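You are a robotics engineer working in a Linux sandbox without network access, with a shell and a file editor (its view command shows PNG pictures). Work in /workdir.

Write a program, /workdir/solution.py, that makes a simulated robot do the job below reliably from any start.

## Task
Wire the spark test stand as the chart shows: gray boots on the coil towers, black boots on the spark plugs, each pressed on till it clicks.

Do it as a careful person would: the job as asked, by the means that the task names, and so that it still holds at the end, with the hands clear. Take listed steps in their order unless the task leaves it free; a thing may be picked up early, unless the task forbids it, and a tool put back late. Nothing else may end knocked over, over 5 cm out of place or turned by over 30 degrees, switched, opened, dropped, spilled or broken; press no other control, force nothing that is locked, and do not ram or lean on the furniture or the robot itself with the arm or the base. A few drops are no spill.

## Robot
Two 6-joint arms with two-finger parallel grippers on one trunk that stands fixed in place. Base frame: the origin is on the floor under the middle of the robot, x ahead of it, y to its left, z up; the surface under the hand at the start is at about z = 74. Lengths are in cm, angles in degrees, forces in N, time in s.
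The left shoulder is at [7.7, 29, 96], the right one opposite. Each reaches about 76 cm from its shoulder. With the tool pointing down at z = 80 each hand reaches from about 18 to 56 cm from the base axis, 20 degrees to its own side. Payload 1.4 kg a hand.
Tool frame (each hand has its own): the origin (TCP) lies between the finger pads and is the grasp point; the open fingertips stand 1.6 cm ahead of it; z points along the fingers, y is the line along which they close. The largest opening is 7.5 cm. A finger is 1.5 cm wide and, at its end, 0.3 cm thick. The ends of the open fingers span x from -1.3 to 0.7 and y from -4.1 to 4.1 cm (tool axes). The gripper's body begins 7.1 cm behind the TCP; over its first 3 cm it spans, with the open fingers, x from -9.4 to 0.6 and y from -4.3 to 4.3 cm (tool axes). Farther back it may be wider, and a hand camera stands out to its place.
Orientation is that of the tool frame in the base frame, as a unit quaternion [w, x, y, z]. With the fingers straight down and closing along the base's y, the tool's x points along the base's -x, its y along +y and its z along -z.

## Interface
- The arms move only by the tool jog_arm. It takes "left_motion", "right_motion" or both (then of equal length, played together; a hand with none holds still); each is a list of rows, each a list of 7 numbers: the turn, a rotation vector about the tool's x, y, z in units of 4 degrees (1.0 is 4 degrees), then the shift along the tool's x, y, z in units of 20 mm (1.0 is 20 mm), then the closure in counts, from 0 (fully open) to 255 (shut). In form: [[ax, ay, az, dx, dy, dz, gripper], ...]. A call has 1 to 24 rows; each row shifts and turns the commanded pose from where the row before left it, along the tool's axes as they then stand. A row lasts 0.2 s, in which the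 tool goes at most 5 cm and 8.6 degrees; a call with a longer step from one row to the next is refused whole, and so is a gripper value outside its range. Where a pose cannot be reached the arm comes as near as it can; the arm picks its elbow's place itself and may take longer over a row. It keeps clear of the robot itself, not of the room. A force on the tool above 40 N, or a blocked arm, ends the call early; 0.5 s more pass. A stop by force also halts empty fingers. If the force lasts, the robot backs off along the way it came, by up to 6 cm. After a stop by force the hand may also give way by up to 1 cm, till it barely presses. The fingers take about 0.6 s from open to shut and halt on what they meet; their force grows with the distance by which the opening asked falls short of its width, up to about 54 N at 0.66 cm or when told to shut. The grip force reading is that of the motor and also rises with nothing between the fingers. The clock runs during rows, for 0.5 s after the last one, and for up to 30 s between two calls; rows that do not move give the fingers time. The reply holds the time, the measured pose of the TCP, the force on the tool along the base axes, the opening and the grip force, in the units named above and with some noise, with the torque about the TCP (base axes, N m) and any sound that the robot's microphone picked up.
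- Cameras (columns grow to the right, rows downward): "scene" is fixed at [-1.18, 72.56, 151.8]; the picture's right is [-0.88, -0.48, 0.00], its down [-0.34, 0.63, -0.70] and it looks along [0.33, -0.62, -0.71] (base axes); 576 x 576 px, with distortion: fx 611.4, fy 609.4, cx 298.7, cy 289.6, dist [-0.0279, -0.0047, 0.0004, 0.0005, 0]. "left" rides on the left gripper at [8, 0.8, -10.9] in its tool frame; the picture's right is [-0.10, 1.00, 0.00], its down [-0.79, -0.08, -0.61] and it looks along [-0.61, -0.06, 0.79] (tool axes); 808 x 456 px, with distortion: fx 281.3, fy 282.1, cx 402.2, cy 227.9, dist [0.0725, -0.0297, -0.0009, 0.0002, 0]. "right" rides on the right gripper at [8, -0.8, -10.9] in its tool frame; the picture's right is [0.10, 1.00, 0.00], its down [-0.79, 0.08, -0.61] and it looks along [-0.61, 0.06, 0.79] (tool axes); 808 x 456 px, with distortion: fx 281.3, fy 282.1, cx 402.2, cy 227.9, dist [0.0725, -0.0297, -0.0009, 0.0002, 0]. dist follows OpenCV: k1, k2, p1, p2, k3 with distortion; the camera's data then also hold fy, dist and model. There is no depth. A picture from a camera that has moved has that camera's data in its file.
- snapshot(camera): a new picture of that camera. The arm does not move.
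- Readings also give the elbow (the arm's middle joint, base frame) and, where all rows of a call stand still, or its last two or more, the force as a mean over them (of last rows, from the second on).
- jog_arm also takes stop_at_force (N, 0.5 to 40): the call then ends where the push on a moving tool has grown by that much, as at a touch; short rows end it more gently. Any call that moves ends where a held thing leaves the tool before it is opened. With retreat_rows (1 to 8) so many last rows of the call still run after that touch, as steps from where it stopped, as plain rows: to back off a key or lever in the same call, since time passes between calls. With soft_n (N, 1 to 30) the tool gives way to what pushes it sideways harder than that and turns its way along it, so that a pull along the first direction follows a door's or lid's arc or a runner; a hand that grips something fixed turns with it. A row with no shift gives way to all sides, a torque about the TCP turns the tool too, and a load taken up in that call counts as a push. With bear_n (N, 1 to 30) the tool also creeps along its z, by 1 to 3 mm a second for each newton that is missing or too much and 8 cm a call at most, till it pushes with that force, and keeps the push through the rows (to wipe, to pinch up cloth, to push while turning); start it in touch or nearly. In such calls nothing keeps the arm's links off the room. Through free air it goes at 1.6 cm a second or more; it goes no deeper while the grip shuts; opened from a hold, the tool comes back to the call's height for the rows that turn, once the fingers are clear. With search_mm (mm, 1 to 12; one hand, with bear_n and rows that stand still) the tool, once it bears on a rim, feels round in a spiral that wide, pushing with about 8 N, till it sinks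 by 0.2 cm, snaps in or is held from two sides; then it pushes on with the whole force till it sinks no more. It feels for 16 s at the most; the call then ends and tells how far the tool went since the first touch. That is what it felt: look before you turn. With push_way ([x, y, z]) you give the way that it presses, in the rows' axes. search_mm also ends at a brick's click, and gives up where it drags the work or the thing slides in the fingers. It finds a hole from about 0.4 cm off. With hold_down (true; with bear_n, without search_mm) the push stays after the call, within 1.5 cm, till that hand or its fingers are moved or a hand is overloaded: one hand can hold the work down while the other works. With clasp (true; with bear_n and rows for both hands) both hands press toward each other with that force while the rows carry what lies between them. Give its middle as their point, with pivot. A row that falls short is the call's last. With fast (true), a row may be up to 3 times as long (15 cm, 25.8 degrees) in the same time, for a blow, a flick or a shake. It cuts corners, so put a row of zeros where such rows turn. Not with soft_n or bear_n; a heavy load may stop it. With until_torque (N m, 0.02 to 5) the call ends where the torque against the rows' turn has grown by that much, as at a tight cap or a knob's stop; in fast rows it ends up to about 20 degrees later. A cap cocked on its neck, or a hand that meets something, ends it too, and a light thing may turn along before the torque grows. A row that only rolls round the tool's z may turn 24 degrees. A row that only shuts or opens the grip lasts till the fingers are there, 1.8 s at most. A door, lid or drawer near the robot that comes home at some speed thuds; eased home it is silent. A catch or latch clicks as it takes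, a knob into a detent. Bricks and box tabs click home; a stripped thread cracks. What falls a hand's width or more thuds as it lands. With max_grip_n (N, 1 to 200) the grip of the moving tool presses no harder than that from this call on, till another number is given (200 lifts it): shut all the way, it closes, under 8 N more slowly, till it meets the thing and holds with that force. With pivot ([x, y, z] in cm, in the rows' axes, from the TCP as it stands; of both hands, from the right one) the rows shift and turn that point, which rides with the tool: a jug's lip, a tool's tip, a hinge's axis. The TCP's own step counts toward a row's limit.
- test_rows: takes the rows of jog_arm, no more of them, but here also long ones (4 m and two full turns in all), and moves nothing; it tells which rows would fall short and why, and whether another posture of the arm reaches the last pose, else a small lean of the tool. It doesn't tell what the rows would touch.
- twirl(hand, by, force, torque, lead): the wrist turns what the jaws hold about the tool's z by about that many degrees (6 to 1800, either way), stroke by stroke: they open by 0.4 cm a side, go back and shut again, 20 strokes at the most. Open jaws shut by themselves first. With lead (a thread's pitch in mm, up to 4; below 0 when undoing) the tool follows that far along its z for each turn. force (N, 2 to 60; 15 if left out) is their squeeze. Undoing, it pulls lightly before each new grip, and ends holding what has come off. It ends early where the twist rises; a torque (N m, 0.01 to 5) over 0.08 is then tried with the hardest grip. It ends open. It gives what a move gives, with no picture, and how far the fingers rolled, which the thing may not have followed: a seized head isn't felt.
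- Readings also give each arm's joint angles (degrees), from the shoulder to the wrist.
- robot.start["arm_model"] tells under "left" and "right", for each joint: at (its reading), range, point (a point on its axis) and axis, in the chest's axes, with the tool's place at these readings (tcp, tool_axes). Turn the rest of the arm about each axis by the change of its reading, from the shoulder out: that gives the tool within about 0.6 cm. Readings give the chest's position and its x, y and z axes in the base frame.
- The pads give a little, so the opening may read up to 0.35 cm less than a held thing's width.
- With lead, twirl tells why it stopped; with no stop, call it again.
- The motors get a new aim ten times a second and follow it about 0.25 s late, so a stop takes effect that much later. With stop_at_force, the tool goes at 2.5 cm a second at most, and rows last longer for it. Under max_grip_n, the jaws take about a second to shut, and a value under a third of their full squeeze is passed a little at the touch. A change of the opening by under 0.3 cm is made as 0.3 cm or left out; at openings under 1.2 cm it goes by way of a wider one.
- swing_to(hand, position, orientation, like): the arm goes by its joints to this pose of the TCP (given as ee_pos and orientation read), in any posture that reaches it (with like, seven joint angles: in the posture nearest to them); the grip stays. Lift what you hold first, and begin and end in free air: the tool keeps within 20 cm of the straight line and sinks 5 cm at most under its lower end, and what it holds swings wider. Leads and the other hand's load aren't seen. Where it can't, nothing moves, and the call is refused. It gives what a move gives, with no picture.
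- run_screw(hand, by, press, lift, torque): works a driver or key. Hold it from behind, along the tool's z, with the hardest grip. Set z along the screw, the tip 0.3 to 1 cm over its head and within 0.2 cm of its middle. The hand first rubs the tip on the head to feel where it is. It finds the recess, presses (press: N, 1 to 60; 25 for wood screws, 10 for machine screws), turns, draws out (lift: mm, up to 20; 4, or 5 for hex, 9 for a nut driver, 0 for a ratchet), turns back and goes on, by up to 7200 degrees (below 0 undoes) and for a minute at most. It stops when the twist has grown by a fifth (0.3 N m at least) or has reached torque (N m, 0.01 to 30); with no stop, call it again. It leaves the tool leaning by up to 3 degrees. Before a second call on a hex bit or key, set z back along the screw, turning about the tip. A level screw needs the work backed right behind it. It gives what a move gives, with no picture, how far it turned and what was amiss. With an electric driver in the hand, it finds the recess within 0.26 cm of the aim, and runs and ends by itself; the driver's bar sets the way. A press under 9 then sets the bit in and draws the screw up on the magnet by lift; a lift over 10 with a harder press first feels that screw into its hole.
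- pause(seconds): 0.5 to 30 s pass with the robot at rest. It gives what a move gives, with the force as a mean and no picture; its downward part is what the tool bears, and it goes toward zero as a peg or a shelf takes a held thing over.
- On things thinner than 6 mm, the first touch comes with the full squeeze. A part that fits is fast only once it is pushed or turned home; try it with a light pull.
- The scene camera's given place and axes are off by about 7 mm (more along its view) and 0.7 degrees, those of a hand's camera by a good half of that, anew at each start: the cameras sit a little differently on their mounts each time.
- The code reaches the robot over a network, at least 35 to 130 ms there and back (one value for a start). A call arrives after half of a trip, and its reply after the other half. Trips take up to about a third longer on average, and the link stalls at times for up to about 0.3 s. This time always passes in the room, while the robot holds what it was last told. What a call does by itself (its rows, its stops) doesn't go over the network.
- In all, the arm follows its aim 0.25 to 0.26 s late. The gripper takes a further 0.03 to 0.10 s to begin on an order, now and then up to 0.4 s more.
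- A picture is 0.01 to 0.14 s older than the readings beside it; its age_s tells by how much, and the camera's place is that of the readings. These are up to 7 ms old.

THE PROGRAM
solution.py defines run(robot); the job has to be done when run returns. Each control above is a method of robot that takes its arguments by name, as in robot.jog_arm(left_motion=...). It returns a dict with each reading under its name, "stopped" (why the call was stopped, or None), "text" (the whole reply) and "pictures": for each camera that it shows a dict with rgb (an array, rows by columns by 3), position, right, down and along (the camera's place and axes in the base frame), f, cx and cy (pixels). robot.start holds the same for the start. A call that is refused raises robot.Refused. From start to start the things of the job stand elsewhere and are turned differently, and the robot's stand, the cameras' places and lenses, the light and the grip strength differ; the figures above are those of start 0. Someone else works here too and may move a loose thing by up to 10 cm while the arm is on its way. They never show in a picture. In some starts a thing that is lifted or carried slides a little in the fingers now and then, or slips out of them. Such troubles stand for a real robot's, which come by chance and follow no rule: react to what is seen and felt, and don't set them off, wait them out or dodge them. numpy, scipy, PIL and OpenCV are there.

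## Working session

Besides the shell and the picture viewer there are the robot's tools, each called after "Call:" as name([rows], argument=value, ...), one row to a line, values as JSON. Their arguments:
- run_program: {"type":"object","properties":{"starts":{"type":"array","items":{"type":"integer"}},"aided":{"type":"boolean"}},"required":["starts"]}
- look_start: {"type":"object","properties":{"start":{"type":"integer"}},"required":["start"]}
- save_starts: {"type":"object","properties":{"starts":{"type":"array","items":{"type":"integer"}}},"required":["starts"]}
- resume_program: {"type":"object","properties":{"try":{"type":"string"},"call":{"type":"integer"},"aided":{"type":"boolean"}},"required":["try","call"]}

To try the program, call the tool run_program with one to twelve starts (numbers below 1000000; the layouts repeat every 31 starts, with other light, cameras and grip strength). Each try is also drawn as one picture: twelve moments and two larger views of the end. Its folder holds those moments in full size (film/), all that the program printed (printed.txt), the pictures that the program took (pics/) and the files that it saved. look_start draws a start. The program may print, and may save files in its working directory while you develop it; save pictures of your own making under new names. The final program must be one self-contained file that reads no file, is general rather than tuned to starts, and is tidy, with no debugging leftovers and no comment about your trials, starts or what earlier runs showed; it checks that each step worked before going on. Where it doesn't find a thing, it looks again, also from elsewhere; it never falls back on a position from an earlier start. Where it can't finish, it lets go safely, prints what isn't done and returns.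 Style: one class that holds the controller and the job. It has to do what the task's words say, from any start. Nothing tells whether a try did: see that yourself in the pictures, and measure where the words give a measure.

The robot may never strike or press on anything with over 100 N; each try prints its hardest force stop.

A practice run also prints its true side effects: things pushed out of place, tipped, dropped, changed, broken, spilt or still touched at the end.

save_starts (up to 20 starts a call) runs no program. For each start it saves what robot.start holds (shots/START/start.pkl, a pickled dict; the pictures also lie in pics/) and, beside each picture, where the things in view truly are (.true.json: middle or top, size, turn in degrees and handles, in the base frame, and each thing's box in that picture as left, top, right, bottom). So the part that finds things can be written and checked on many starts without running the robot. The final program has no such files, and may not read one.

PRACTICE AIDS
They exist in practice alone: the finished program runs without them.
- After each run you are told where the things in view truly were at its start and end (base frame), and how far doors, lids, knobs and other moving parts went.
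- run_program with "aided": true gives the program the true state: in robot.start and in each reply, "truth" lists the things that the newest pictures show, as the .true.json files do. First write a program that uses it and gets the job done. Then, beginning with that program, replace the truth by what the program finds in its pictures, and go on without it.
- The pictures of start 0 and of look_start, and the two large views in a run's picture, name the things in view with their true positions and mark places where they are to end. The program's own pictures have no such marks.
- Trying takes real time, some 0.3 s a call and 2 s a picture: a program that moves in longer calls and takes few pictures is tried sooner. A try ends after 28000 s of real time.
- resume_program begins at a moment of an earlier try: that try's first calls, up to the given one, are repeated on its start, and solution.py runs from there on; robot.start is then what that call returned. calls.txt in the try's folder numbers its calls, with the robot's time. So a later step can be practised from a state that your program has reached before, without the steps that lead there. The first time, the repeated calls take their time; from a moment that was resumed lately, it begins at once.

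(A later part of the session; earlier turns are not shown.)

View /workdir/dev/z.png

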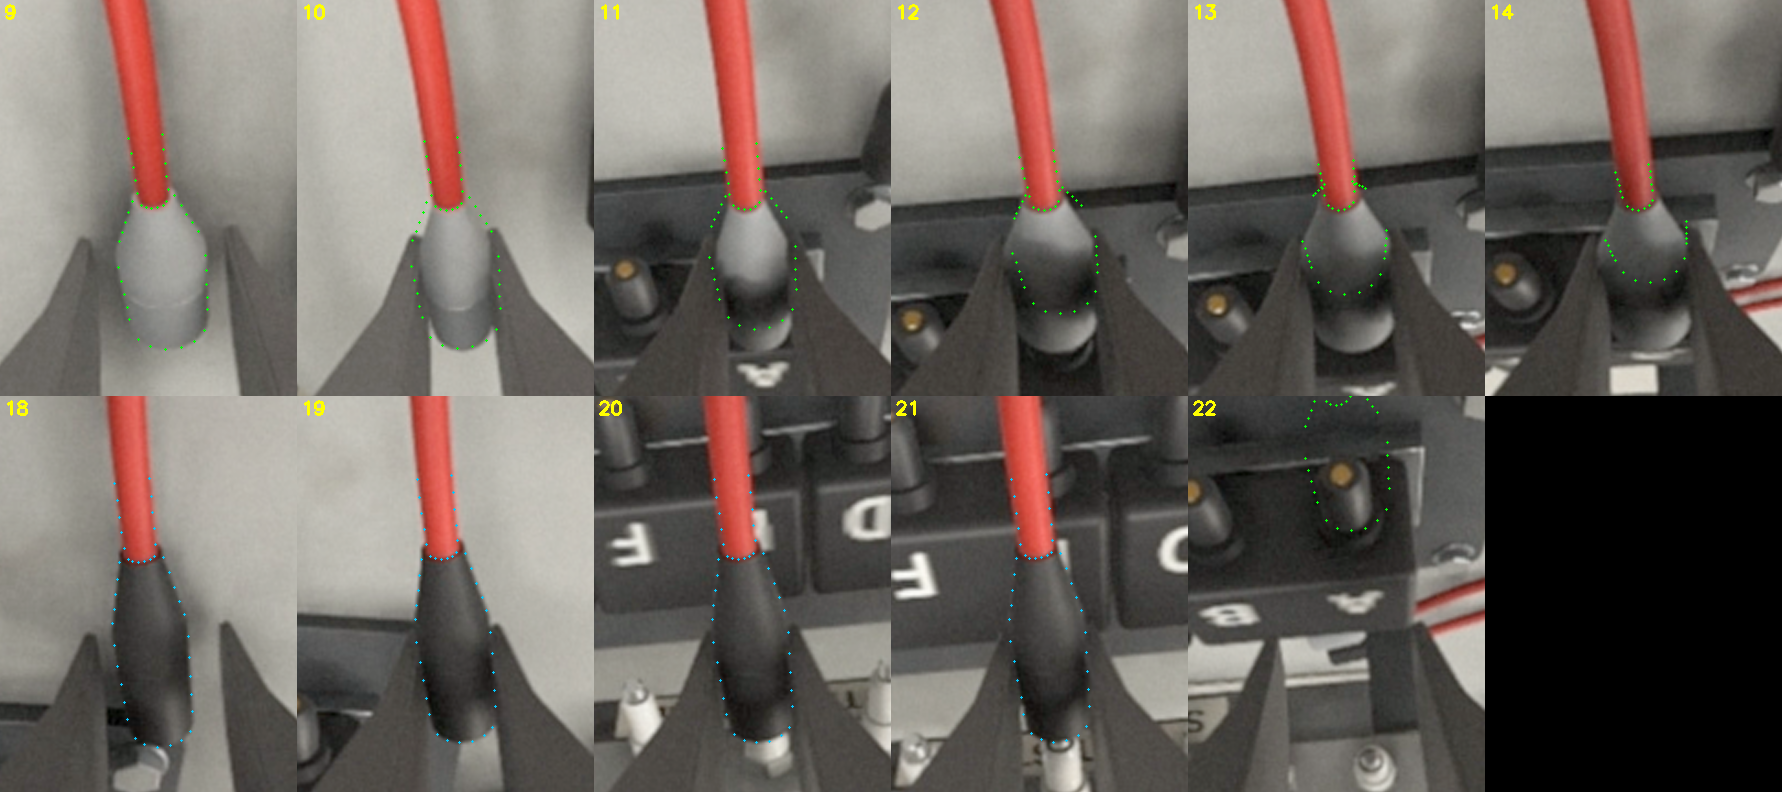

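```bash
cd /workdir/runs; for s in 3 6 9; do echo "#### $s"; sed -n '/== op 0/,$p' 015_start$s/log.txt | grep -v '^  File\|^    [~^]\|look\|travel\|plan.*m0\.\|reach' | sed 's/ trim.*//; s/ cpu.*//; s/fits.*fresh/ /' | cut -c1-130 | head -$((s==3?32:52)); done
```

```text
#### 3
== op 0 D->A c10 t21 real 31
    loose b[-1.89 13.27  0.8 ] yaw-82 up-1 m1.04; b[22.55 17.77  0.75] yaw-103 up-3 m1.04; g[-13.07  23.63   0.84] yaw-105 up-2 m1
    plan g[-13.07  23.63   0.84] yaw-105 up-2 m1.04 -> left cost 17.69 grip [1.69 0.55 0.88] y-0 l-32 p11
    plan g[-6.42 13.19  1.04] yaw-82 up1 m1.04 -> left cost 0.17 grip [2.08 0.   0.86] y-0 l0 p8
    plan g[-6.42 13.19  1.04] yaw-82 up1 m1.04 -> left cost 0.17 grip [2.08 0.   0.86] y-0 l0 p8
    plan g[-6.38 13.2   1.1 ] yaw-83 up-1 m1.04 -> left cost 0.09 grip [2.37 0.   0.65] y-0 l0 p11
    boot g[-6.33 13.28  1.17] yaw-82 up-2 m1.04
    squeeze 14 gap 1.55 9.3
    held m0.68   [ 2.48 -0.01  0.71] y-0 l0 p12 mouth [-5.99 11.14  4.73]
    held m0.90   [ 2.61 -0.04  0.57] y1 l-0 p12 mouth [-1.5  13.96  6.85]
    held m1.04   [ 2.59 -0.01  0.55] y1 l-0 p11 mouth [-0.59 13.96  3.76]
    boot g[0.56 0.01 0.49] yaw-179 up11 m1.04
    squeeze 200 gap 1.92 56.4
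    slide A 1.3
      c34 mouth [-0.15 -0.01  0.03] ax [0.2  0.42] F [-2.1, 2.3, 1.2] lag [ 0.13 -0.12  0.12]
      c35 mouth [0.2  0.05 0.02] ax [-0.1   0.05] F [-3.1, 2.6, 1.5] lag [ 0.24 -0.18  0.12]
      c36 mouth [0.24 0.09 0.05] ax [-0.18 -0.77] F [-4.1, 2.4, 4.2] lag [ 0.58 -0.24  0.09]
      c37 mouth [0.37 0.08 0.08] ax [-0.06 -0.78] F [0.1, -3.0, 3.6] lag [ 0.78 -0.3   0.07]
      c38 mouth [0.47 0.14 0.11] ax [-0.16 -0.55] F [-5.3, 3.1, 2.7] lag [ 1.13 -0.41  0.06]
      c39 mouth [0.51 0.17 0.08] ax [-0.16 -0.19] F [-5.1, 1.9, 5.4] lag [ 1.49 -0.51  0.09]
      c40 mouth [0.63 0.16 0.1 ] ax [ 0.04 -0.2 ] F [-7.2, 1.5, 3.1] lag [ 1.73 -0.59  0.1 ]
      c41 mouth [1.01 0.17 0.11] ax [0.14 0.25] F [-5.9, 1.4, 3.7] lag [ 1.77 -0.69  0.11]
      c42 mouth [1.09 0.18 0.09] ax [-0.17 -0.22] F [-5.1, 1.0, 6.0] lag [ 2.09 -0.77  0.09]
      c43 mouth [1.15 0.22 0.07] ax [-0.4  -0.11] F [-5.1, -0.7, 7.8] lag [ 2.43 -0.9   0.15]
      c44 mouth [1.21 0.23 0.07] ax [-0.36 -0.22] F [-9.3, 0.0, 8.2] lag [ 2.77 -0.99  0.2 ]
      c45 mouth [1.27 0.27 0.05] ax [-0.26 -0.22] F [-12.3, 1.6, 7.2] lag [ 3.11 -1.01  0.28]
      c46 mouth [0.98 0.11 0.1 ] ax [-0.37 -1.04] F [-1.6, -0.1, 0.0] lag [ 0.29  0.15 -0.06]
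== op 1 D->5 c48 t82 real 154
    loose b[-8.91 22.01  0.99] yaw-106 up0 m1.04; g[18.21 19.47  1.06] yaw-107 up1 m0.81
Traceback (most recent call last):
#### 6
== op 0 D->A c10 t21 real 29
    loose b[-9.11 21.27  0.86] yaw-68 up-0 m1.04; b[ 3.77 27.62  0.83] yaw-96 up-1 m1.04; b[14.53 23.39  0.82] yaw-89 up-2 m1.04; 
    plan g[10.12 23.83  0.97] yaw-90 up-1 m1.04 -> left cost 0.22 grip [2.02 0.   0.89] y-0 l0 p27
    plan g[-13.39  20.01   1.  ] yaw-67 up1 m1.03 -> left cost 0.05 grip [2.29 0.   0.82] y-0 l0 p14
    plan g[-13.39  20.01   1.  ] yaw-67 up1 m1.03 -> left cost 0.05 grip [2.29 0.   0.82] y-0 l0 p14
    plan g[-13.39  20.07   1.08] yaw-69 up-1 m1.02 -> left cost 0.05 grip [2.23 0.   0.79] y-0 l0 p18
    boot g[-13.39  20.18   1.2 ] yaw-68 up-2 m1.04
    squeeze 14 gap 1.51 11.4
    held m0.53   [2.2  0.03 0.54] y1 l-0 p13 mouth [-12.83  18.04   5.43]
    held m0.90   [ 2.16 -0.03  0.78] y0 l-0 p19 mouth [-1.55 14.13  6.4 ]
    held m1.04   [ 2.19 -0.03  0.74] y1 l-0 p18 mouth [-0.59 14.07  3.79]
    boot g[0.33 0.03 0.66] yaw-179 up19 m1.04
    squeeze 200 gap 1.91 54.5
    slide A 1.3
      c32 mouth [-0.22  0.04  0.02] ax [-0.19  0.08] F [-5.3, 2.7, 1.1] lag [ 0.01  0.01 -0.01]
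      c33 mouth [-0.09  0.05 -0.02] ax [-0.06 -0.26] F [-4.2, 1.8, 1.8] lag [ 0.28 -0.01  0.02]
      c34 mouth [-0.02  0.07 -0.03] ax [ 0.05 -0.26] F [0.1, -1.8, 1.9] lag [ 0.65 -0.07  0.11]
      c35 mouth [ 0.02  0.09 -0.02] ax [-0.2  -0.28] F [-2.1, -1.5, 1.7] lag [ 1.   -0.15  0.18]
      c36 mouth [0.06 0.07 0.02] ax [-0.15 -0.16] F [-5.9, 3.0, 2.0] lag [ 1.33 -0.18  0.23]
      c37 mouth [0.35 0.07 0.13] ax [0.17 0.42] F [-6.4, 1.5, 2.1] lag [ 1.4  -0.23  0.22]
      c38 mouth [0.44 0.12 0.1 ] ax [-0.04  0.05] F [-6.4, 0.0, 5.2] lag [ 1.66 -0.3   0.21]
      c39 mouth [0.52 0.16 0.09] ax [-0.18 -0.42] F [-7.0, -0.2, 5.2] lag [ 1.99 -0.41  0.26]
      c40 mouth [0.69 0.12 0.14] ax [-0.04  0.04] F [-2.6, 0.1, 2.4] lag [ 2.24 -0.45  0.28]
      c41 mouth [0.96 0.15 0.14] ax [0.19 0.51] F [-9.9, 1.2, 5.4] lag [ 2.54 -0.53  0.37]
      c42 mouth [1.04 0.18 0.1 ] ax [-0.03 -0.21] F [-12.6, 1.7, 9.2] lag [ 2.8  -0.62  0.36]
      c43 mouth [1.11 0.15 0.11] ax [-0.37 -0.11] F [-14.0, 3.4, 9.9] lag [ 3.3  -0.7   0.48]
      c44 mouth [0.83 0.04 0.13] ax [-0.62 -0.69] F [-1.5, 2.0, 2.1] lag [ 0.28  0.11 -0.04]
== op 1 D->5 c46 t76 real 134
    loose b[-2.86 22.54  0.84] yaw23 up-1 m1.04; g[-0.61 28.59  1.01] yaw-95 up-1 m1.03; b[ 3.69 27.63  0.84] yaw-96 up-1 m0.93
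    plan b[-2.86 22.54  0.84] yaw23 up-1 m1.04 -> left cost 0.20 grip [3.02 0.   0.88] y-0 l0 p5
    plan b[-2.94 22.53  0.93] yaw23 up-2 m1.04 -> left cost 0.10 grip [2.93 0.   0.85] y-0 l0 p11
    boot b[-3.06 22.47  1.05] yaw23 up-2 m1.04
    squeeze 14 gap 1.68 13.2
    held m1.04   [ 3.   -0.01  0.8 ] y0 l-0 p12 mouth [-0.67 23.6   4.83]
    held m0.88   [ 3.12 -0.01  1.28] y1 l-0 p11 mouth [ 4.36 -0.64 12.46]
    held m0.84   [ 3.09 -0.08  1.24] y0 l-0 p7 mouth [ 5.36 -1.81 10.51]
    held m0.98   [ 3.17 -0.04  0.83] y1 l0 p-1 mouth [ 5.14 -2.08 11.09]
    held m0.90   [ 3.1  -0.01  0.96] y1 l0 p-3 mouth [ 3.65 -0.44  9.68]
    boot b[0.53 0.03 0.89] yaw-179 up-2 m0.90
    squeeze 200 gap 1.62 49.4
    slide 5 1.5
      c77 mouth [-3.26  1.24 -0.75] ax [ 0.13 -1.56] F [6.6, -3.5, -0.3] lag [ 0.16 -0.42  0.21]
      c78 mouth [-3.22  0.05 -0.37] ax [ 0.07 -0.33] F [4.2, -1.8, -1.9] lag [ 0.15 -0.27  0.2 ]
      c79 mouth [-2.97  0.06 -0.24] ax [-0.05  0.48] F [3.2, -2.3, -0.9] lag [ 0.27 -0.28  0.2 ]
      c80 mouth [-2.7   0.07 -0.19] ax [-0.05  0.47] F [1.6, -1.8, -1.3] lag [ 0.3  -0.29  0.23]
      c81 mouth [-2.73  0.44 -0.46] ax [0.3  0.42] F [-0.8, 0.4, -2.9] lag [ 0.22 -0.3   0.43]
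      c82 mouth [-2.89  0.66 -0.58] ax [-0.01  0.1 ] F [6.9, -4.8, -1.9] lag [ 0.15 -0.26  0.14]
      c83 mouth [-2.35  0.17 -0.29] ax [-0.02  0.68] F [-1.1, 0.5, 0.6] lag [ 0.06 -0.27 -0.01]
      c84 mouth [-2.57  0.78 -0.7 ] ax [0.04 0.42] F [5.0, -2.6, -0.8] lag [ 0.12 -0.32  0.21]
      c85 mouth [-2.37  0.43 -0.59] ax [0.23 1.  ] F [6.0, -3.2, -2.8] lag [ 0.13 -0.21  0.14]
      c86 mouth [-2.29  0.65 -0.75] ax [0.23 0.99] F [4.0, -2.7, -1.0] lag [ 0.19 -0.29  0.24]
      c87 mouth [-1.97  0.68 -0.6 ] ax [0.25 2.01] F [6.3, -4.8, -1.3] lag [ 0.19 -0.28  0.06]
#### 9
== op 0 D->A c10 t21 real 31
    loose g[-11.13  13.96   1.  ] yaw-66 up-1 m1.04; b[ 5.28 24.41  0.85] yaw-97 up-1 m1.04; b[18.96 19.42  0.83] yaw-82 up-1 m1.0
    plan g[-11.13  13.96   1.  ] yaw-66 up-1 m1.04 -> left cost 0.05 grip [2.29 0.   0.82] y-0 l0 p14
    plan g[ 0.93 25.41  0.98] yaw-98 up-1 m1.03 -> left cost 0.05 grip [2.29 0.   0.82] y-0 l0 p14
    plan g[14.66 19.22  1.  ] yaw-82 up1 m1.02 -> left cost 3.08 grip [1.78 0.   0.64] y-0 l0 p45
    plan g[ 0.93 25.41  0.98] yaw-98 up-1 m1.03 -> left cost 0.05 grip [2.29 0.   0.82] y-0 l0 p14
    plan g[ 0.93 25.46  1.11] yaw-97 up-1 m1.01 -> left cost 0.03 grip [2.37 0.   0.65] y-0 l0 p11
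    boot g[ 0.99 25.58  1.26] yaw-97 up-2 m1.04
    squeeze 14 gap 1.5 12.3
    held m0.70   [2.47 0.01 0.57] y0 l-0 p14 mouth [ 0.64 23.43  4.77]
    held m0.68   [ 2.58 -0.02  0.26] y0 l-0 p10 mouth [-1.5  14.17  7.23]
    held m1.04   [ 2.57 -0.02  0.42] y0 l-0 p13 mouth [-0.68 13.91  3.5 ]
    held m1.00   [ 2.57 -0.02  0.4 ] y0 l-0 p12 mouth [-0.53 14.08  3.68]
    boot g[0.55 0.02 0.3 ] yaw-180 up12 m1.00
    squeeze 200 gap 1.91 56.3
    slide A 1.3
      c37 mouth [-0.06  0.05 -0.  ] ax [0.18 0.08] F [-3.9, 0.6, 0.7] lag [-0.01 -0.05 -0.01]
      c38 mouth [0.11 0.04 0.  ] ax [ 0.31 -0.26] F [-3.5, 0.4, 1.6] lag [ 0.29 -0.05 -0.02]
      c39 mouth [0.19 0.1  0.05] ax [-0.14 -0.74] F [-6.6, 0.8, 7.8] lag [ 0.71 -0.15 -0.01]
      c40 mouth [0.29 0.08 0.08] ax [-0.12 -0.38] F [-2.2, 0.8, 4.4] lag [ 1.02 -0.19  0.  ]
      c41 mouth [0.4  0.13 0.1 ] ax [-0.12 -0.27] F [-5.3, -0.2, 4.1] lag [ 1.35 -0.28  0.02]
      c42 mouth [0.45 0.14 0.09] ax [-0.   -0.16] F [-1.6, -0.6, 7.3] lag [ 1.74 -0.35  0.08]
      c43 mouth [0.5  0.14 0.06] ax [-0.23 -0.27] F [-9.1, 0.6, 5.6] lag [ 2.11 -0.43  0.17]
      c44 mouth [0.89 0.11 0.11] ax [-0.13  0.54] F [-9.3, 1.8, 2.8] lag [ 2.23 -0.5   0.27]
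      c45 mouth [0.97 0.14 0.08] ax [ 0.01 -0.05] F [-10.4, 1.3, 7.0] lag [ 2.53 -0.57  0.25]
      c46 mouth [1.05 0.13 0.1 ] ax [-0.11 -0.28] F [-10.7, 2.4, 6.8] lag [ 2.94 -0.63  0.31]
      c47 mouth [1.09 0.14 0.11] ax [-0.12 -0.05] F [-1.8, -0.2, 8.3] lag [ 3.43 -0.69  0.41]
      c48 mouth [0.91 0.1  0.14] ax [-0.25 -0.51] F [-1.9, -1.5, 0.0] lag [ 0.18  0.03 -0.03]
== op 1 D->5 c50 t80 real 146
    loose b[-6.9  15.4   0.91] yaw-66 up-1 m1.04; b[-3.28 23.12  0.8 ] yaw25 up-3 m1.04; b[18.8  19.42  0.84] yaw-81 up-1 m0.99; g
    plan b[-3.28 23.12  0.8 ] yaw25 up-3 m1.04 -> left cost 0.20 grip [2.77 0.   0.98] y-0 l0 p18
    plan b[-3.38 23.08  1.03] yaw25 up-5 m1.04 -> left cost 0.05 grip [2.83 0.   0.79] y-0 l0 p18
    boot b[-3.59 22.96  1.28] yaw24 up-7 m1.04
    squeeze 14 gap 1.65 13.2
    held m1.04   [ 2.96 -0.01  0.61] y0 l-0 p19 mouth [-0.82 24.05  4.77]
    held m1.04   [ 3.04 -0.03  0.54] y0 l-0 p18 mouth [ 4.46 -1.57 13.  ]
    held m0.75   [ 2.82 -0.04  0.84] y0 l-0 p20 mouth [ 5.45 -1.89 10.  ]
    held m0.89   [ 2.57 -0.01  1.25] y1 l-1 p26 mouth [ 5.46 -1.99  9.59]
    held m0.97   [ 2.64 -0.    1.16] y1 l-0 p24 mouth [ 5.37 -2.02 10.39]
    boot b[ 0.53 -0.    1.13] yaw-178 up25 m0.97
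    squeeze 200 gap 1.61 54.9
    slide 5 1.5
      c76 mouth [-0.04  0.    0.27] ax [0.05 0.31] F [-4.8, 3.8, -0.2] lag [ 0.14 -0.5  -0.01]
      c77 mouth [ 0.2  -0.02  0.13] ax [0.16 0.06] F [-4.2, 3.1, 0.4] lag [ 0.35 -0.47  0.02]
      c78 mouth [ 0.29 -0.02  0.12] ax [-0.06 -0.53] F [-6.9, 3.1, 2.2] lag [ 0.55 -0.47 -0.01]
      c79 mouth [ 0.42 -0.05  0.14] ax [-0.22 -0.18] F [-3.1, -1.0, 4.3] lag [ 0.83 -0.42  0.05]
      c80 mouth [ 0.56 -0.09  0.16] ax [-0.06  0.05] F [-7.4, 2.2, 3.0] lag [ 1.14 -0.36  0.09]
      c81 mouth [ 0.75 -0.12  0.17] ax [-0.2   0.42] F [-6.0, 0.4, 3.4] lag [ 1.4  -0.3   0.14]
      c82 mouth [ 1.53 -0.18  0.33] ax [0.12 1.5 ] F [-9.0, 3.3, 3.7] lag [ 0.92 -0.18 -0.03]
      c83 mouth [ 1.36 -0.06  0.41] ax [-0.15  1.12] F [2.4, -2.2, 3.4] lag [ 0.16 -0.13 -0.09]
== op 2 D->D c85 t121 real 244
    boot g[-1.39 13.35  3.96] yaw5 up2 m0.99
```

```bash
cd /workdir; ls; wc -l src/*.py dev/*.py; cat mk.sh; ls runs | tail -20
```

```text
dev
mk.sh
old
pics
runs
shots
solution.py
src
start0
    56 src/a_head.py
   259 src/b_vision.py
    83 src/c_arm.py
    65 src/d_hand.py
    87 src/e_stand.py
   158 src/f_boots.py
    61 src/g_calib.py
   123 src/h_space.py
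   410 src/j_job.py
    41 dev/arm0.py
    33 dev/ba0.py
    61 dev/ba1.py
    45 dev/base.py
    18 dev/e1.py
    15 dev/e2.py
    10 dev/e3.py
    11 dev/e4.py
    20 dev/e5.py
    13 dev/e6.py
    19 dev/e7.py
    18 dev/e8.py
    20 dev/e9.py
    26 dev/fing0.py
    50 dev/fing1.py
    44 dev/fing2.py
    16 dev/geo.py
    23 dev/lib.py
    19 dev/mock.py
    11 dev/mont.py
    47 dev/stand_fit.py
     8 dev/t1.py
    13 dev/t10.py
    16 dev/t11.py
    17 dev/t12.py
     3 dev/t13.py
    15 dev/t14.py
    20 dev/t15.py
    31 dev/t16.py
    22 dev/t17.py
    35 dev/t18.py
    25 dev/t19.py
     5 dev/t2.py
    26 dev/t20.py
    20 dev/t3.py
    12 dev/t4.py
    24 dev/t5.py
    31 dev/t6.py
     4 dev/t7.py
     9 dev/t8.py
     7 dev/t9.py
    11 dev/view.py
    20 dev/vv.py
    89 dev/wrap.py
    14 dev/zoom.py
  2339 total
#!/bin/bash
# mk.sh STOP [RESUME]
cd /workdir; cat src/*.py dev/wrap.py > solution.py; echo "STOP = ${1:-99}; RESUME = '${2}'" >> solution.py; python -c "import ast;ast.parse(open('solution.py').read())"
006_start1
007_start1
008_start1
009_start1
010_start1
011_start0
011_start10
011_start2
011_start3
011_start5
011_start6
011_start7
011_start9
012_start3
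013_start3
014_start3
015_start0
015_start3
015_start6
015_start9
```

```bash
cd /workdir; cat src/a_head.py src/b_vision.py src/c_arm.py
```

```text
import itertools
from copy import copy
from types import SimpleNamespace

import cv2
import numpy as np
from scipy.spatial.transform import Rotation

cv2.setNumThreads(1)
X, Y, Z = np.eye(3)
TABLE = 74.0


# ---------------------------------------------------------------- geometry

def unit(v):
    v = np.asarray(v, float)
    return v / np.maximum(np.linalg.norm(v, axis=-1, keepdims=True), 1e-12)


def turn(vector):
    """Rotation matrix of a rotation vector in radians."""
    return cv2.Rodrigues(np.asarray(vector, float))[0]


def turn_of(matrix):
    return Rotation.from_matrix(matrix).as_rotvec()


def frame(rotation=np.eye(3), origin=(0, 0, 0)):
    pose = np.tile(np.eye(4), np.broadcast_shapes(np.shape(rotation)[:-2], np.shape(origin)[:-1]) + (1, 1))
    pose[..., :3, :3], pose[..., :3, 3] = rotation, origin
    return pose


def inverse(pose):
    return frame(pose[:3, :3].T, -pose[:3, :3].T @ pose[:3, 3])


def apply(pose, points):
    return np.asarray(points, float) @ pose[:3, :3].T + pose[:3, 3]


def nudge(step):
    """Small motion: rotation vector, then shift."""
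    return frame(turn(step[:3]), step[3:6])


def step_of(pose):
    return np.r_[turn_of(pose[:3, :3]), pose[:3, 3]]


def across(axis):
    """Two unit vectors square to an axis; the first one is level."""
    first = unit(np.cross(Z if abs(axis[2]) < 0.99 else X, axis))
    return first, np.cross(axis, first)


# ------------------------------------------------------------------ vision

TABLE_SHADE = 0.65


def view_of(picture):
    """A picture with its lens, the camera's pose and maps of lightness and of the leads' red."""
    left, _, right = np.linalg.svd(np.array([picture[k] for k in ("right", "down", "along")], float).T)
    red, green, blue = np.moveaxis(cv2.GaussianBlur(np.asarray(picture["rgb"], np.float32), (0, 0), 0.6), 2, 0)
    excess = np.minimum((red - 2 * green + blue) / (red + 25), (red - blue) / (red + 25))
    redness = np.clip(excess / 0.5, 0, 1)
    return SimpleNamespace(
        focal=np.array([picture["f"], picture.get("fy", picture["f"])], float),
        centre=np.array([picture["cx"], picture["cy"]], float),
        dist=np.asarray(picture.get("dist", np.zeros(5)), float),
        pose=frame(left @ right, picture["position"]),
        light=(red + green + blue) / 3, tint=np.maximum(red - (green + blue) / 2, 0), redness=redness,
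        red=redness > 0.5, hidden=np.zeros(red.shape, bool))


def to_pixels(view, local):
    """Pixels of points given in the camera's own frame; far outside if they are behind it."""
    depth = local[..., 2:]
    flat = local[..., :2] / np.maximum(depth, 1e-3)
    x, y = flat[..., 0], flat[..., 1]
    rr = np.minimum(x * x + y * y, 2.9)
    k1, k2, p1, p2, k3 = view.dist
    gain = 1 + rr * (k1 + rr * (k2 + rr * k3))
    bent = np.stack([x * gain + 2 * p1 * x * y + p2 * (rr + 2 * x * x),
                     y * gain + 2 * p2 * x * y + p1 * (rr + 2 * y * y)], axis=-1)
    return np.where(depth > 0.3, np.clip(bent, -9, 9) * view.focal + view.centre, -9999.0)


def project(view, points):
    return to_pixels(view, (np.asarray(points, float) - view.pose[:3, 3]) @ view.pose[:3, :3])


def rays_of(view, pixels):
    """Unit rays through pixels, in the frame that the view's pose refers to."""
    pixels = np.asarray(pixels, float)
    local = np.concatenate([(pixels - view.centre) / view.focal, np.ones(pixels.shape[:-1] + (1,))], axis=-1)
    for _ in range(8):
        local[..., :2] += (pixels - to_pixels(view, local)) / view.focal
    return unit(local) @ view.pose[:3, :3].T


def at_height(view, pixels, height):
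    rays, eye = rays_of(view, pixels), view.pose[:3, 3]
    return eye + rays * ((height - eye[2]) / np.minimum(rays[..., 2:], -1e-3))


def sample(image, pixels):
    spots = np.asarray(pixels, np.float32).reshape(-1, 2)
    padded = np.zeros((-(-max(len(spots), 1) // 1024) * 1024, 2), np.float32)
    padded[:len(spots)] = spots
    values = cv2.remap(image, padded.reshape(-1, 1024, 2), None, cv2.INTER_LINEAR, borderMode=cv2.BORDER_REPLICATE)
    return values.reshape((-1,) + image.shape[2:])[:len(spots)].reshape(pixels.shape[:-1] + image.shape[2:])


def flagged(mask, pixels):
    """Whether pixels lie on a mask or outside the picture."""
    column, row = np.moveaxis(np.rint(pixels).astype(int), -1, 0)
    rows, columns = mask.shape
    outside = (column < 2) | (row < 2) | (column >= columns - 2) | (row >= rows - 2)
    return outside | mask[np.clip(row, 0, rows - 1), np.clip(column, 0, columns - 1)]


def grown(mask, pixels):
    kernel = cv2.getStructuringElement(cv2.MORPH_ELLIPSE, (2 * pixels + 1,) * 2)
    return cv2.dilate(mask.astype(np.uint8), kernel) > 0


def covered(view, solids):
    """Mask of convex solids, each given by its corners, that lie before the camera."""
    mask = np.zeros(view.light.shape, np.uint8)
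    for solid in solids:
        pixels = project(view, np.reshape(solid, (-1, 3)))
        pixels = pixels[pixels[:, 0] > -9000]
        if len(pixels) > 2:
            cv2.fillConvexPoly(mask, cv2.convexHull(np.rint(pixels).astype(np.int32)), 1)
    return mask > 0


# A model is a set of boxes and cones, each with a shade from 0 (black) to 1 (white).

def add_box(model, x, y, z, shade, edges=True):
    model.boxes.append((np.array([x[0], y[0], z[0]]), np.array([x[1], y[1], z[1]]), shade, edges))


def add_turned(model, origin, axis, profile, shade, edges=True):
    for (s0, r0), (s1, r1) in zip(profile, profile[1:]):
        if s1 > s0:
            model.cones.append((np.asarray(origin) + s0 * axis, axis, s1 - s0, r0, r1, shade, edges))


def cast(model, eye, rays):
    """Distance to, and shade of, what each ray meets first; the table's shade where it meets nothing."""
    rays = rays.astype(np.float32)
    low, high, box_shades, _ = map(np.array, zip(*model.boxes))
    slope = 1 / np.where(np.abs(rays) < 1e-9, 1e-9, rays)
    near, far = np.full((2, len(rays), len(low)), [[[0.0]], [[1e3]]], np.float32)
    for k in range(3):
        ends = [np.outer(slope[:, k], (side[:, k] - eye[k]).astype(np.float32)) for side in (low, high)]
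        near, far = np.maximum(near, np.minimum(*ends)), np.minimum(far, np.maximum(*ends))

    base, axis, length, r0, r1, cone_shades, _ = map(np.array, zip(*model.cones))
    middle = base + axis * length[:, None] / 2 - eye
    bound = np.maximum(r0, r1) ** 2 + length ** 2 / 4
    ray, k = np.nonzero((middle ** 2).sum(1) - (rays @ middle.T) ** 2 < bound)
    offset, way = eye - base[k], rays[ray].astype(float)
    s, ds = (offset * axis[k]).sum(1), (way * axis[k]).sum(1) + 1e-12
    taper = ((r1 - r0) / length)[k]
    radius = r0[k] + taper * s
    a = 1 - ds ** 2 * (1 + taper ** 2)
    b = (offset * way).sum(1) - s * ds - radius * taper * ds
    c = (offset ** 2).sum(1) - s ** 2 - radius ** 2
    enter, leave = np.sort([-s / ds, (length[k] - s) / ds], axis=0)
    wall = (-b - np.sqrt(np.maximum(b * b - a * c, 0))) / a
    hit = np.where((b * b > a * c) & (wall > enter) & (wall < leave), wall, 2e3)
    hit = np.where(a * enter ** 2 + 2 * b * enter + c < 0, enter, hit)
    cones = np.full((len(rays), len(base)), 2e3, np.float32)
    cones[ray, k] = np.where(hit > 0, hit, 2e3)

    reach = np.hstack([np.full((len(rays), 1), 1e3, np.float32), np.where(near < far, near, 2e3), cones])
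    first = reach.argmin(axis=1)
    return reach[np.arange(len(rays)), first], np.r_[TABLE_SHADE, box_shades, cone_shades][first]


def turned_edges(eye, base, axis, length, r0, r1, along=3, around=10):
    """For each cone: points and tangents on its two outlines, then on its two rims."""
    offset = eye - base
    s = (offset * axis).sum(1)
    flat = offset - s[:, None] * axis
    toward = unit(flat)
    aside = np.cross(axis, toward)
    cosine = np.clip((r0 + (r1 - r0) / length * s) / (np.linalg.norm(flat, axis=1) + 1e-9), -1, 1)[:, None]
    share = ((np.arange(along) + 0.5) / along)[None, :, None]
    angle = ((np.arange(around) + 0.5) * 2 * np.pi / around)[None, :, None]
    tip = base + axis * length[:, None]
    points, tangents = [], []
    for sign in (1, -1):
        radial = cosine * toward + sign * np.sqrt(1 - cosine ** 2) * aside
        start, end = base + r0[:, None] * radial, tip + r1[:, None] * radial
        points.append(start[:, None] + share * (end - start)[:, None])
        tangents.append(np.repeat(unit(end - start)[:, None], along, axis=1))
    for middle, radius in ((base, r0), (tip, r1)):
        radial = np.cos(angle) * toward[:, None] + np.sin(angle) * aside[:, None]
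        points.append(middle[:, None] + radius[:, None, None] * radial)
        tangents.append(np.cross(axis[:, None], radial))
    return np.concatenate(points, axis=1), np.concatenate(tangents, axis=1)


def edges_of(model, eye):
    """Points and tangents along all edges and outlines as seen from the eye, hidden or not."""
    outline = turned_edges(eye, *map(np.array, zip(*(cone[:5] for cone in model.cones if cone[6]))))
    points, tangents = [outline[0].reshape(-1, 3)], [outline[1].reshape(-1, 3)]
    for (low, high, _, drawn), k in itertools.product(model.boxes, range(3)):
        if drawn and high[k] - low[k] > 1.5:
            count, i, j = int(1.5 * (high[k] - low[k] - 0.77)), (k + 1) % 3, (k + 2) % 3
            for u, v in itertools.product((low[i], high[i]), (low[j], high[j])):
                line = np.zeros((count, 3))
                line[:, k], line[:, i], line[:, j] = np.linspace(low[k] + 0.6, high[k] - 0.6, count), u, v
                points.append(line)
                tangents.append(np.tile(np.eye(3)[k], (count, 1)))
    return np.vstack(points), np.vstack(tangents)


def normals_in(view, points, tangents):
    """Pixels of edge points and the edges' unit normals in the picture."""
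    pixels = project(view, points)
    way = unit(project(view, points + 0.02 * tangents) - pixels)
    return pixels, np.stack([-way[:, 1], way[:, 0]], axis=1)


def clear_edges(view, model, blocked):
    """The model's edges that show with contrast: their points, tangents and signs."""
    eye = view.pose[:3, 3]
    points, tangents = edges_of(model, eye)
    pixels, normals = normals_in(view, points, tangents)
    index = np.flatnonzero(~flagged(blocked, pixels))
    distance = np.linalg.norm(points[index] - eye, axis=1)
    index = index[cast(model, eye, unit(points[index] - eye))[0] > distance - 0.25]
    beside = pixels[index, None] + np.array([-2.2, -0.5, 0.5, 2.2])[:, None] * normals[index, None]
    shade = cast(model, eye, rays_of(view, beside).reshape(-1, 3))[1].reshape(-1, 4)
    inner, outer = shade[:, 2] - shade[:, 1], shade[:, 3] - shade[:, 0]
    keep = (np.abs(inner) > 0.21) & (outer * np.sign(inner) > 0.21)
    return points[index[keep]], tangents[index[keep]], np.sign(inner[keep])


def edge_peaks(image, pixels, normals, signs, span, blocked, least=0.03):
    """Offsets and strengths (0 to 1) of edges along each normal; a sign of 0 takes either contrast."""
    offsets = np.arange(-span - 1, span + 1.01, 0.5)
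    spots = pixels[:, None] + offsets[:, None] * normals[:, None]
    sideways = np.stack([normals[:, 1], -normals[:, 0]], axis=1)[:, None]
    level = sum(sample(image, spots + k * sideways) for k in (-1, 0, 1)) / 3
    rise = level[:, 4:] - level[:, :-4]
    slope = np.where(signs[:, None] == 0, np.abs(rise), rise * signs[:, None])
    contrast = np.where(flagged(blocked, spots[:, 2:-2]), 0, slope / (level[:, 4:] + level[:, :-4] + 20))[:, 1:-1]
    before, here, after = slope[:, :-2], slope[:, 1:-1], slope[:, 2:]
    peak = (here >= before) & (here > after) & (contrast > least)
    shift = 0.25 * (before - after) / np.minimum(before - 2 * here + after, -1e-6)
    strength = np.where(peak, np.tanh(contrast / (4 * least)), 0)
    best = np.argsort(-strength, axis=1)[:, :8]
    return (np.take_along_axis(offsets[3:-3] + np.clip(shift, -0.5, 0.5), best, axis=1),
            np.take_along_axis(strength, best, axis=1))


def settle(jacobian, places, strength, widths, prior, pull, step):
    """Parameter step that brings edges onto peaks, by softly matching them at shrinking widths.

    prior is the information matrix and pull the step that it favours. Returns the step, the
    information that the edges give, and each edge's weight.
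    """
    for width in widths:
        miss = places - (jacobian @ step)[:, None]
        belief = strength * np.exp(-0.5 * (miss / width) ** 2)
        total = belief.sum(axis=1)
        weight = total / (total + 0.15)
        aim = (belief * places).sum(axis=1) / np.maximum(total, 1e-9)
        scaled = jacobian.T * (weight / (width + 0.4) ** 2)
        step = np.linalg.solve(scaled @ jacobian + prior, scaled @ aim + prior @ pull)
    return step, scaled @ jacobian, weight


def motion_jacobian(view, pose, points, normals):
    """How far edge points move along their normals as they are nudged with a pose, in its own axes."""
    local, pixels = apply(inverse(pose), points), project(view, points)
    return np.stack([((project(view, apply(pose @ nudge(1e-4 * e), local)) - pixels) * normals).sum(1) / 1e-4
                     for e in np.eye(6)], axis=1)


def track(view, model, blocked, span, expected, covariance):
    """Refine the view's pose on the model's edges, given the pose that is expected and how surely.

    Returns the share of edges found, their number and the information that they give.
    """
    prior = np.linalg.inv(covariance)
    result = 0.0, 0, np.zeros((6, 6))
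    for reach in (span, 4):
        points, tangents, signs = clear_edges(view, model, blocked)
        if len(points) < 25:
            break
        pixels, normals = normals_in(view, points, tangents)
        jacobian = -motion_jacobian(view, view.pose, points, normals)
        places, strength = edge_peaks(view.light, pixels, normals, signs, reach, blocked)
        start, widths = np.zeros(6), (1.2, 1.2, 0.9, 0.7, 0.7, 0.6, 0.6)
        if reach > 4:
            grid = np.arange(-0.7 * reach, 0.71 * reach, 1.4) / view.focal[0]
            steps = np.array([(a, b, 0, 0, 0, 0) for a in grid for b in grid])
            miss = places[None].astype(np.float32) - (steps @ jacobian.T)[:, :, None].astype(np.float32)
            start = steps[(strength * (np.abs(miss) < 2)).max(axis=2).sum(axis=1).argmax()]
            widths = (3, 3, 2.2, 2.2, 1.6, 1.6, 1.2, 1.2, 0.9, 0.9)
        pull = step_of(inverse(view.pose) @ expected)
        step, information, weight = settle(jacobian, places, strength, widths, prior, pull, start)
        view.pose = view.pose @ nudge(step)
        result = float((weight > 0.5).mean()), int((weight > 0.5).sum()), information
    return result


# --------------------------------------------------------------- kinematics

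HANDS = {"left": 1, "right": -1}
DOWN = np.diag([-1.0, 1.0, -1.0])
BASE = np.array([6.0, 30.0, 96.0])
WRIST = np.array([-4.42, 0.0, -16.62])
SHOULDER, UPPER_ARM, FOREARM, LINK, CROOK = 2.0, 26.4, 25.22, 7.4, np.radians(13.76)
STIFFNESS = 100 * np.array([400, 600, 600, 24, 15, 10.0])  # N cm per rad
LIMITS = np.radians([[-148, 173], [-88, 118], [2, 175], [-88, 88], [2, 178], [-118, 118]])


def about(axis, angles):
    """Rotation matrices about a coordinate axis (0, 1 or 2), for any array of angles."""
    angles = np.asarray(angles, float)
    i, j = (axis + 1) % 3, (axis + 2) % 3
    matrices = np.zeros(angles.shape + (3, 3))
    matrices[..., axis, axis] = 1
    matrices[..., i, i] = matrices[..., j, j] = np.cos(angles)
    matrices[..., j, i], matrices[..., i, j] = np.sin(angles), -np.sin(angles)
    return matrices


def attitude(yaw=0.0, pitch=0.0, roll=0.0):
    """Tool axes: fingers down, tipped ahead by pitch, leant about the heading by roll (degrees)."""
    return about(2, np.radians(yaw)) @ about(0, np.radians(roll)) @ about(1, -np.radians(pitch)) @ DOWN


def mirrored(hand, poses):
    """The right arm is the mirror image of the left one."""
    flip = np.array([1, HANDS[hand], 1, 1])
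    return poses * flip * flip[:, None]


def joints_for(hand, poses, errors=0.0):
    """Joint readings for tool poses, and how far (rad) they stay from a limit; negative out of reach."""
    poses = mirrored(hand, poses)
    wrist = poses[..., :3, 3] + poses[..., :3, :3] @ WRIST - BASE
    azimuth = np.arctan2(wrist[..., 1], wrist[..., 0])
    local = about(2, -azimuth) @ poses[..., :3, :3] @ DOWN
    dip = np.arctan2(local[..., 0, 2], local[..., 2, 2])
    out = np.hypot(wrist[..., 0], wrist[..., 1]) - SHOULDER + LINK * np.sin(dip)
    up = wrist[..., 2] + LINK * np.cos(dip)
    cosine = (out ** 2 + up ** 2 - UPPER_ARM ** 2 - FOREARM ** 2) / (2 * UPPER_ARM * FOREARM)
    bend = np.arccos(np.clip(cosine, -1, 1))
    lift = np.arctan2(out, up) - np.arctan2(FOREARM * np.sin(bend), UPPER_ARM + FOREARM * np.cos(bend))
    joints = np.stack([-azimuth, lift, bend + CROOK, np.pi + dip - lift - bend - CROOK,
                       np.arccos(np.clip(local[..., 1, 2], -1, 1)),
                       np.arctan2(local[..., 1, 0], local[..., 1, 1])], axis=-1) - errors
    room = np.minimum(joints - LIMITS[:, 0], LIMITS[:, 1] - joints).min(axis=-1)
    return joints, np.minimum(room, 3 * (0.97 - cosine))


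def chain(hand, joints):
    """Tool pose for joint angles, with each joint's axis and a point on it."""
    heading = about(2, -joints[0])
    slopes = np.cumsum(joints[1:4]) - [0, CROOK, 0]
    links = np.array([UPPER_ARM, FOREARM, LINK])[:, None] * np.stack([np.sin(slopes), 0 * slopes, np.cos(slopes)], 1)
    knees = BASE + np.cumsum(np.vstack([SHOULDER * X, links]), axis=0) @ heading.T
    dipped = heading @ about(1, slopes[2] - np.pi)
    leant = dipped @ about(0, joints[4] - np.pi / 2)
    axes = leant @ about(2, joints[5]) @ DOWN
    flip = np.array([1, HANDS[hand], 1])
    spins = np.array([-Z, heading[:, 1], heading[:, 1], heading[:, 1], dipped[:, 0], leant[:, 2]])
    return (mirrored(hand, frame(axes, knees[3] - axes @ WRIST)), spins * flip * HANDS[hand],
            np.vstack([BASE, knees, knees[3]]) * flip)


def yielding(hand, joints, point, force):
    """How far the soft joints must be commanded beyond their angles to exert a force at a point."""
    _, spins, origins = chain(hand, joints)
    return np.cross(spins, point - origins) @ force / STIFFNESS


def joint_path(hand, stops, stride):
    """Joint angles from stop to stop, in steps that shift the tool by a stride at most."""
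    path = []
    for start, end in zip(stops, stops[1:]):
        gap = step_of(inverse(chain(hand, start)[0]) @ chain(hand, end)[0])
        count = max(1.25 * np.linalg.norm(gap[3:]) / stride, np.linalg.norm(gap[:3]) / 0.11, abs(end - start).max() / 0.11)
        path += list(np.linspace(start, end, int(count) + 2)[1:])
    return path
```

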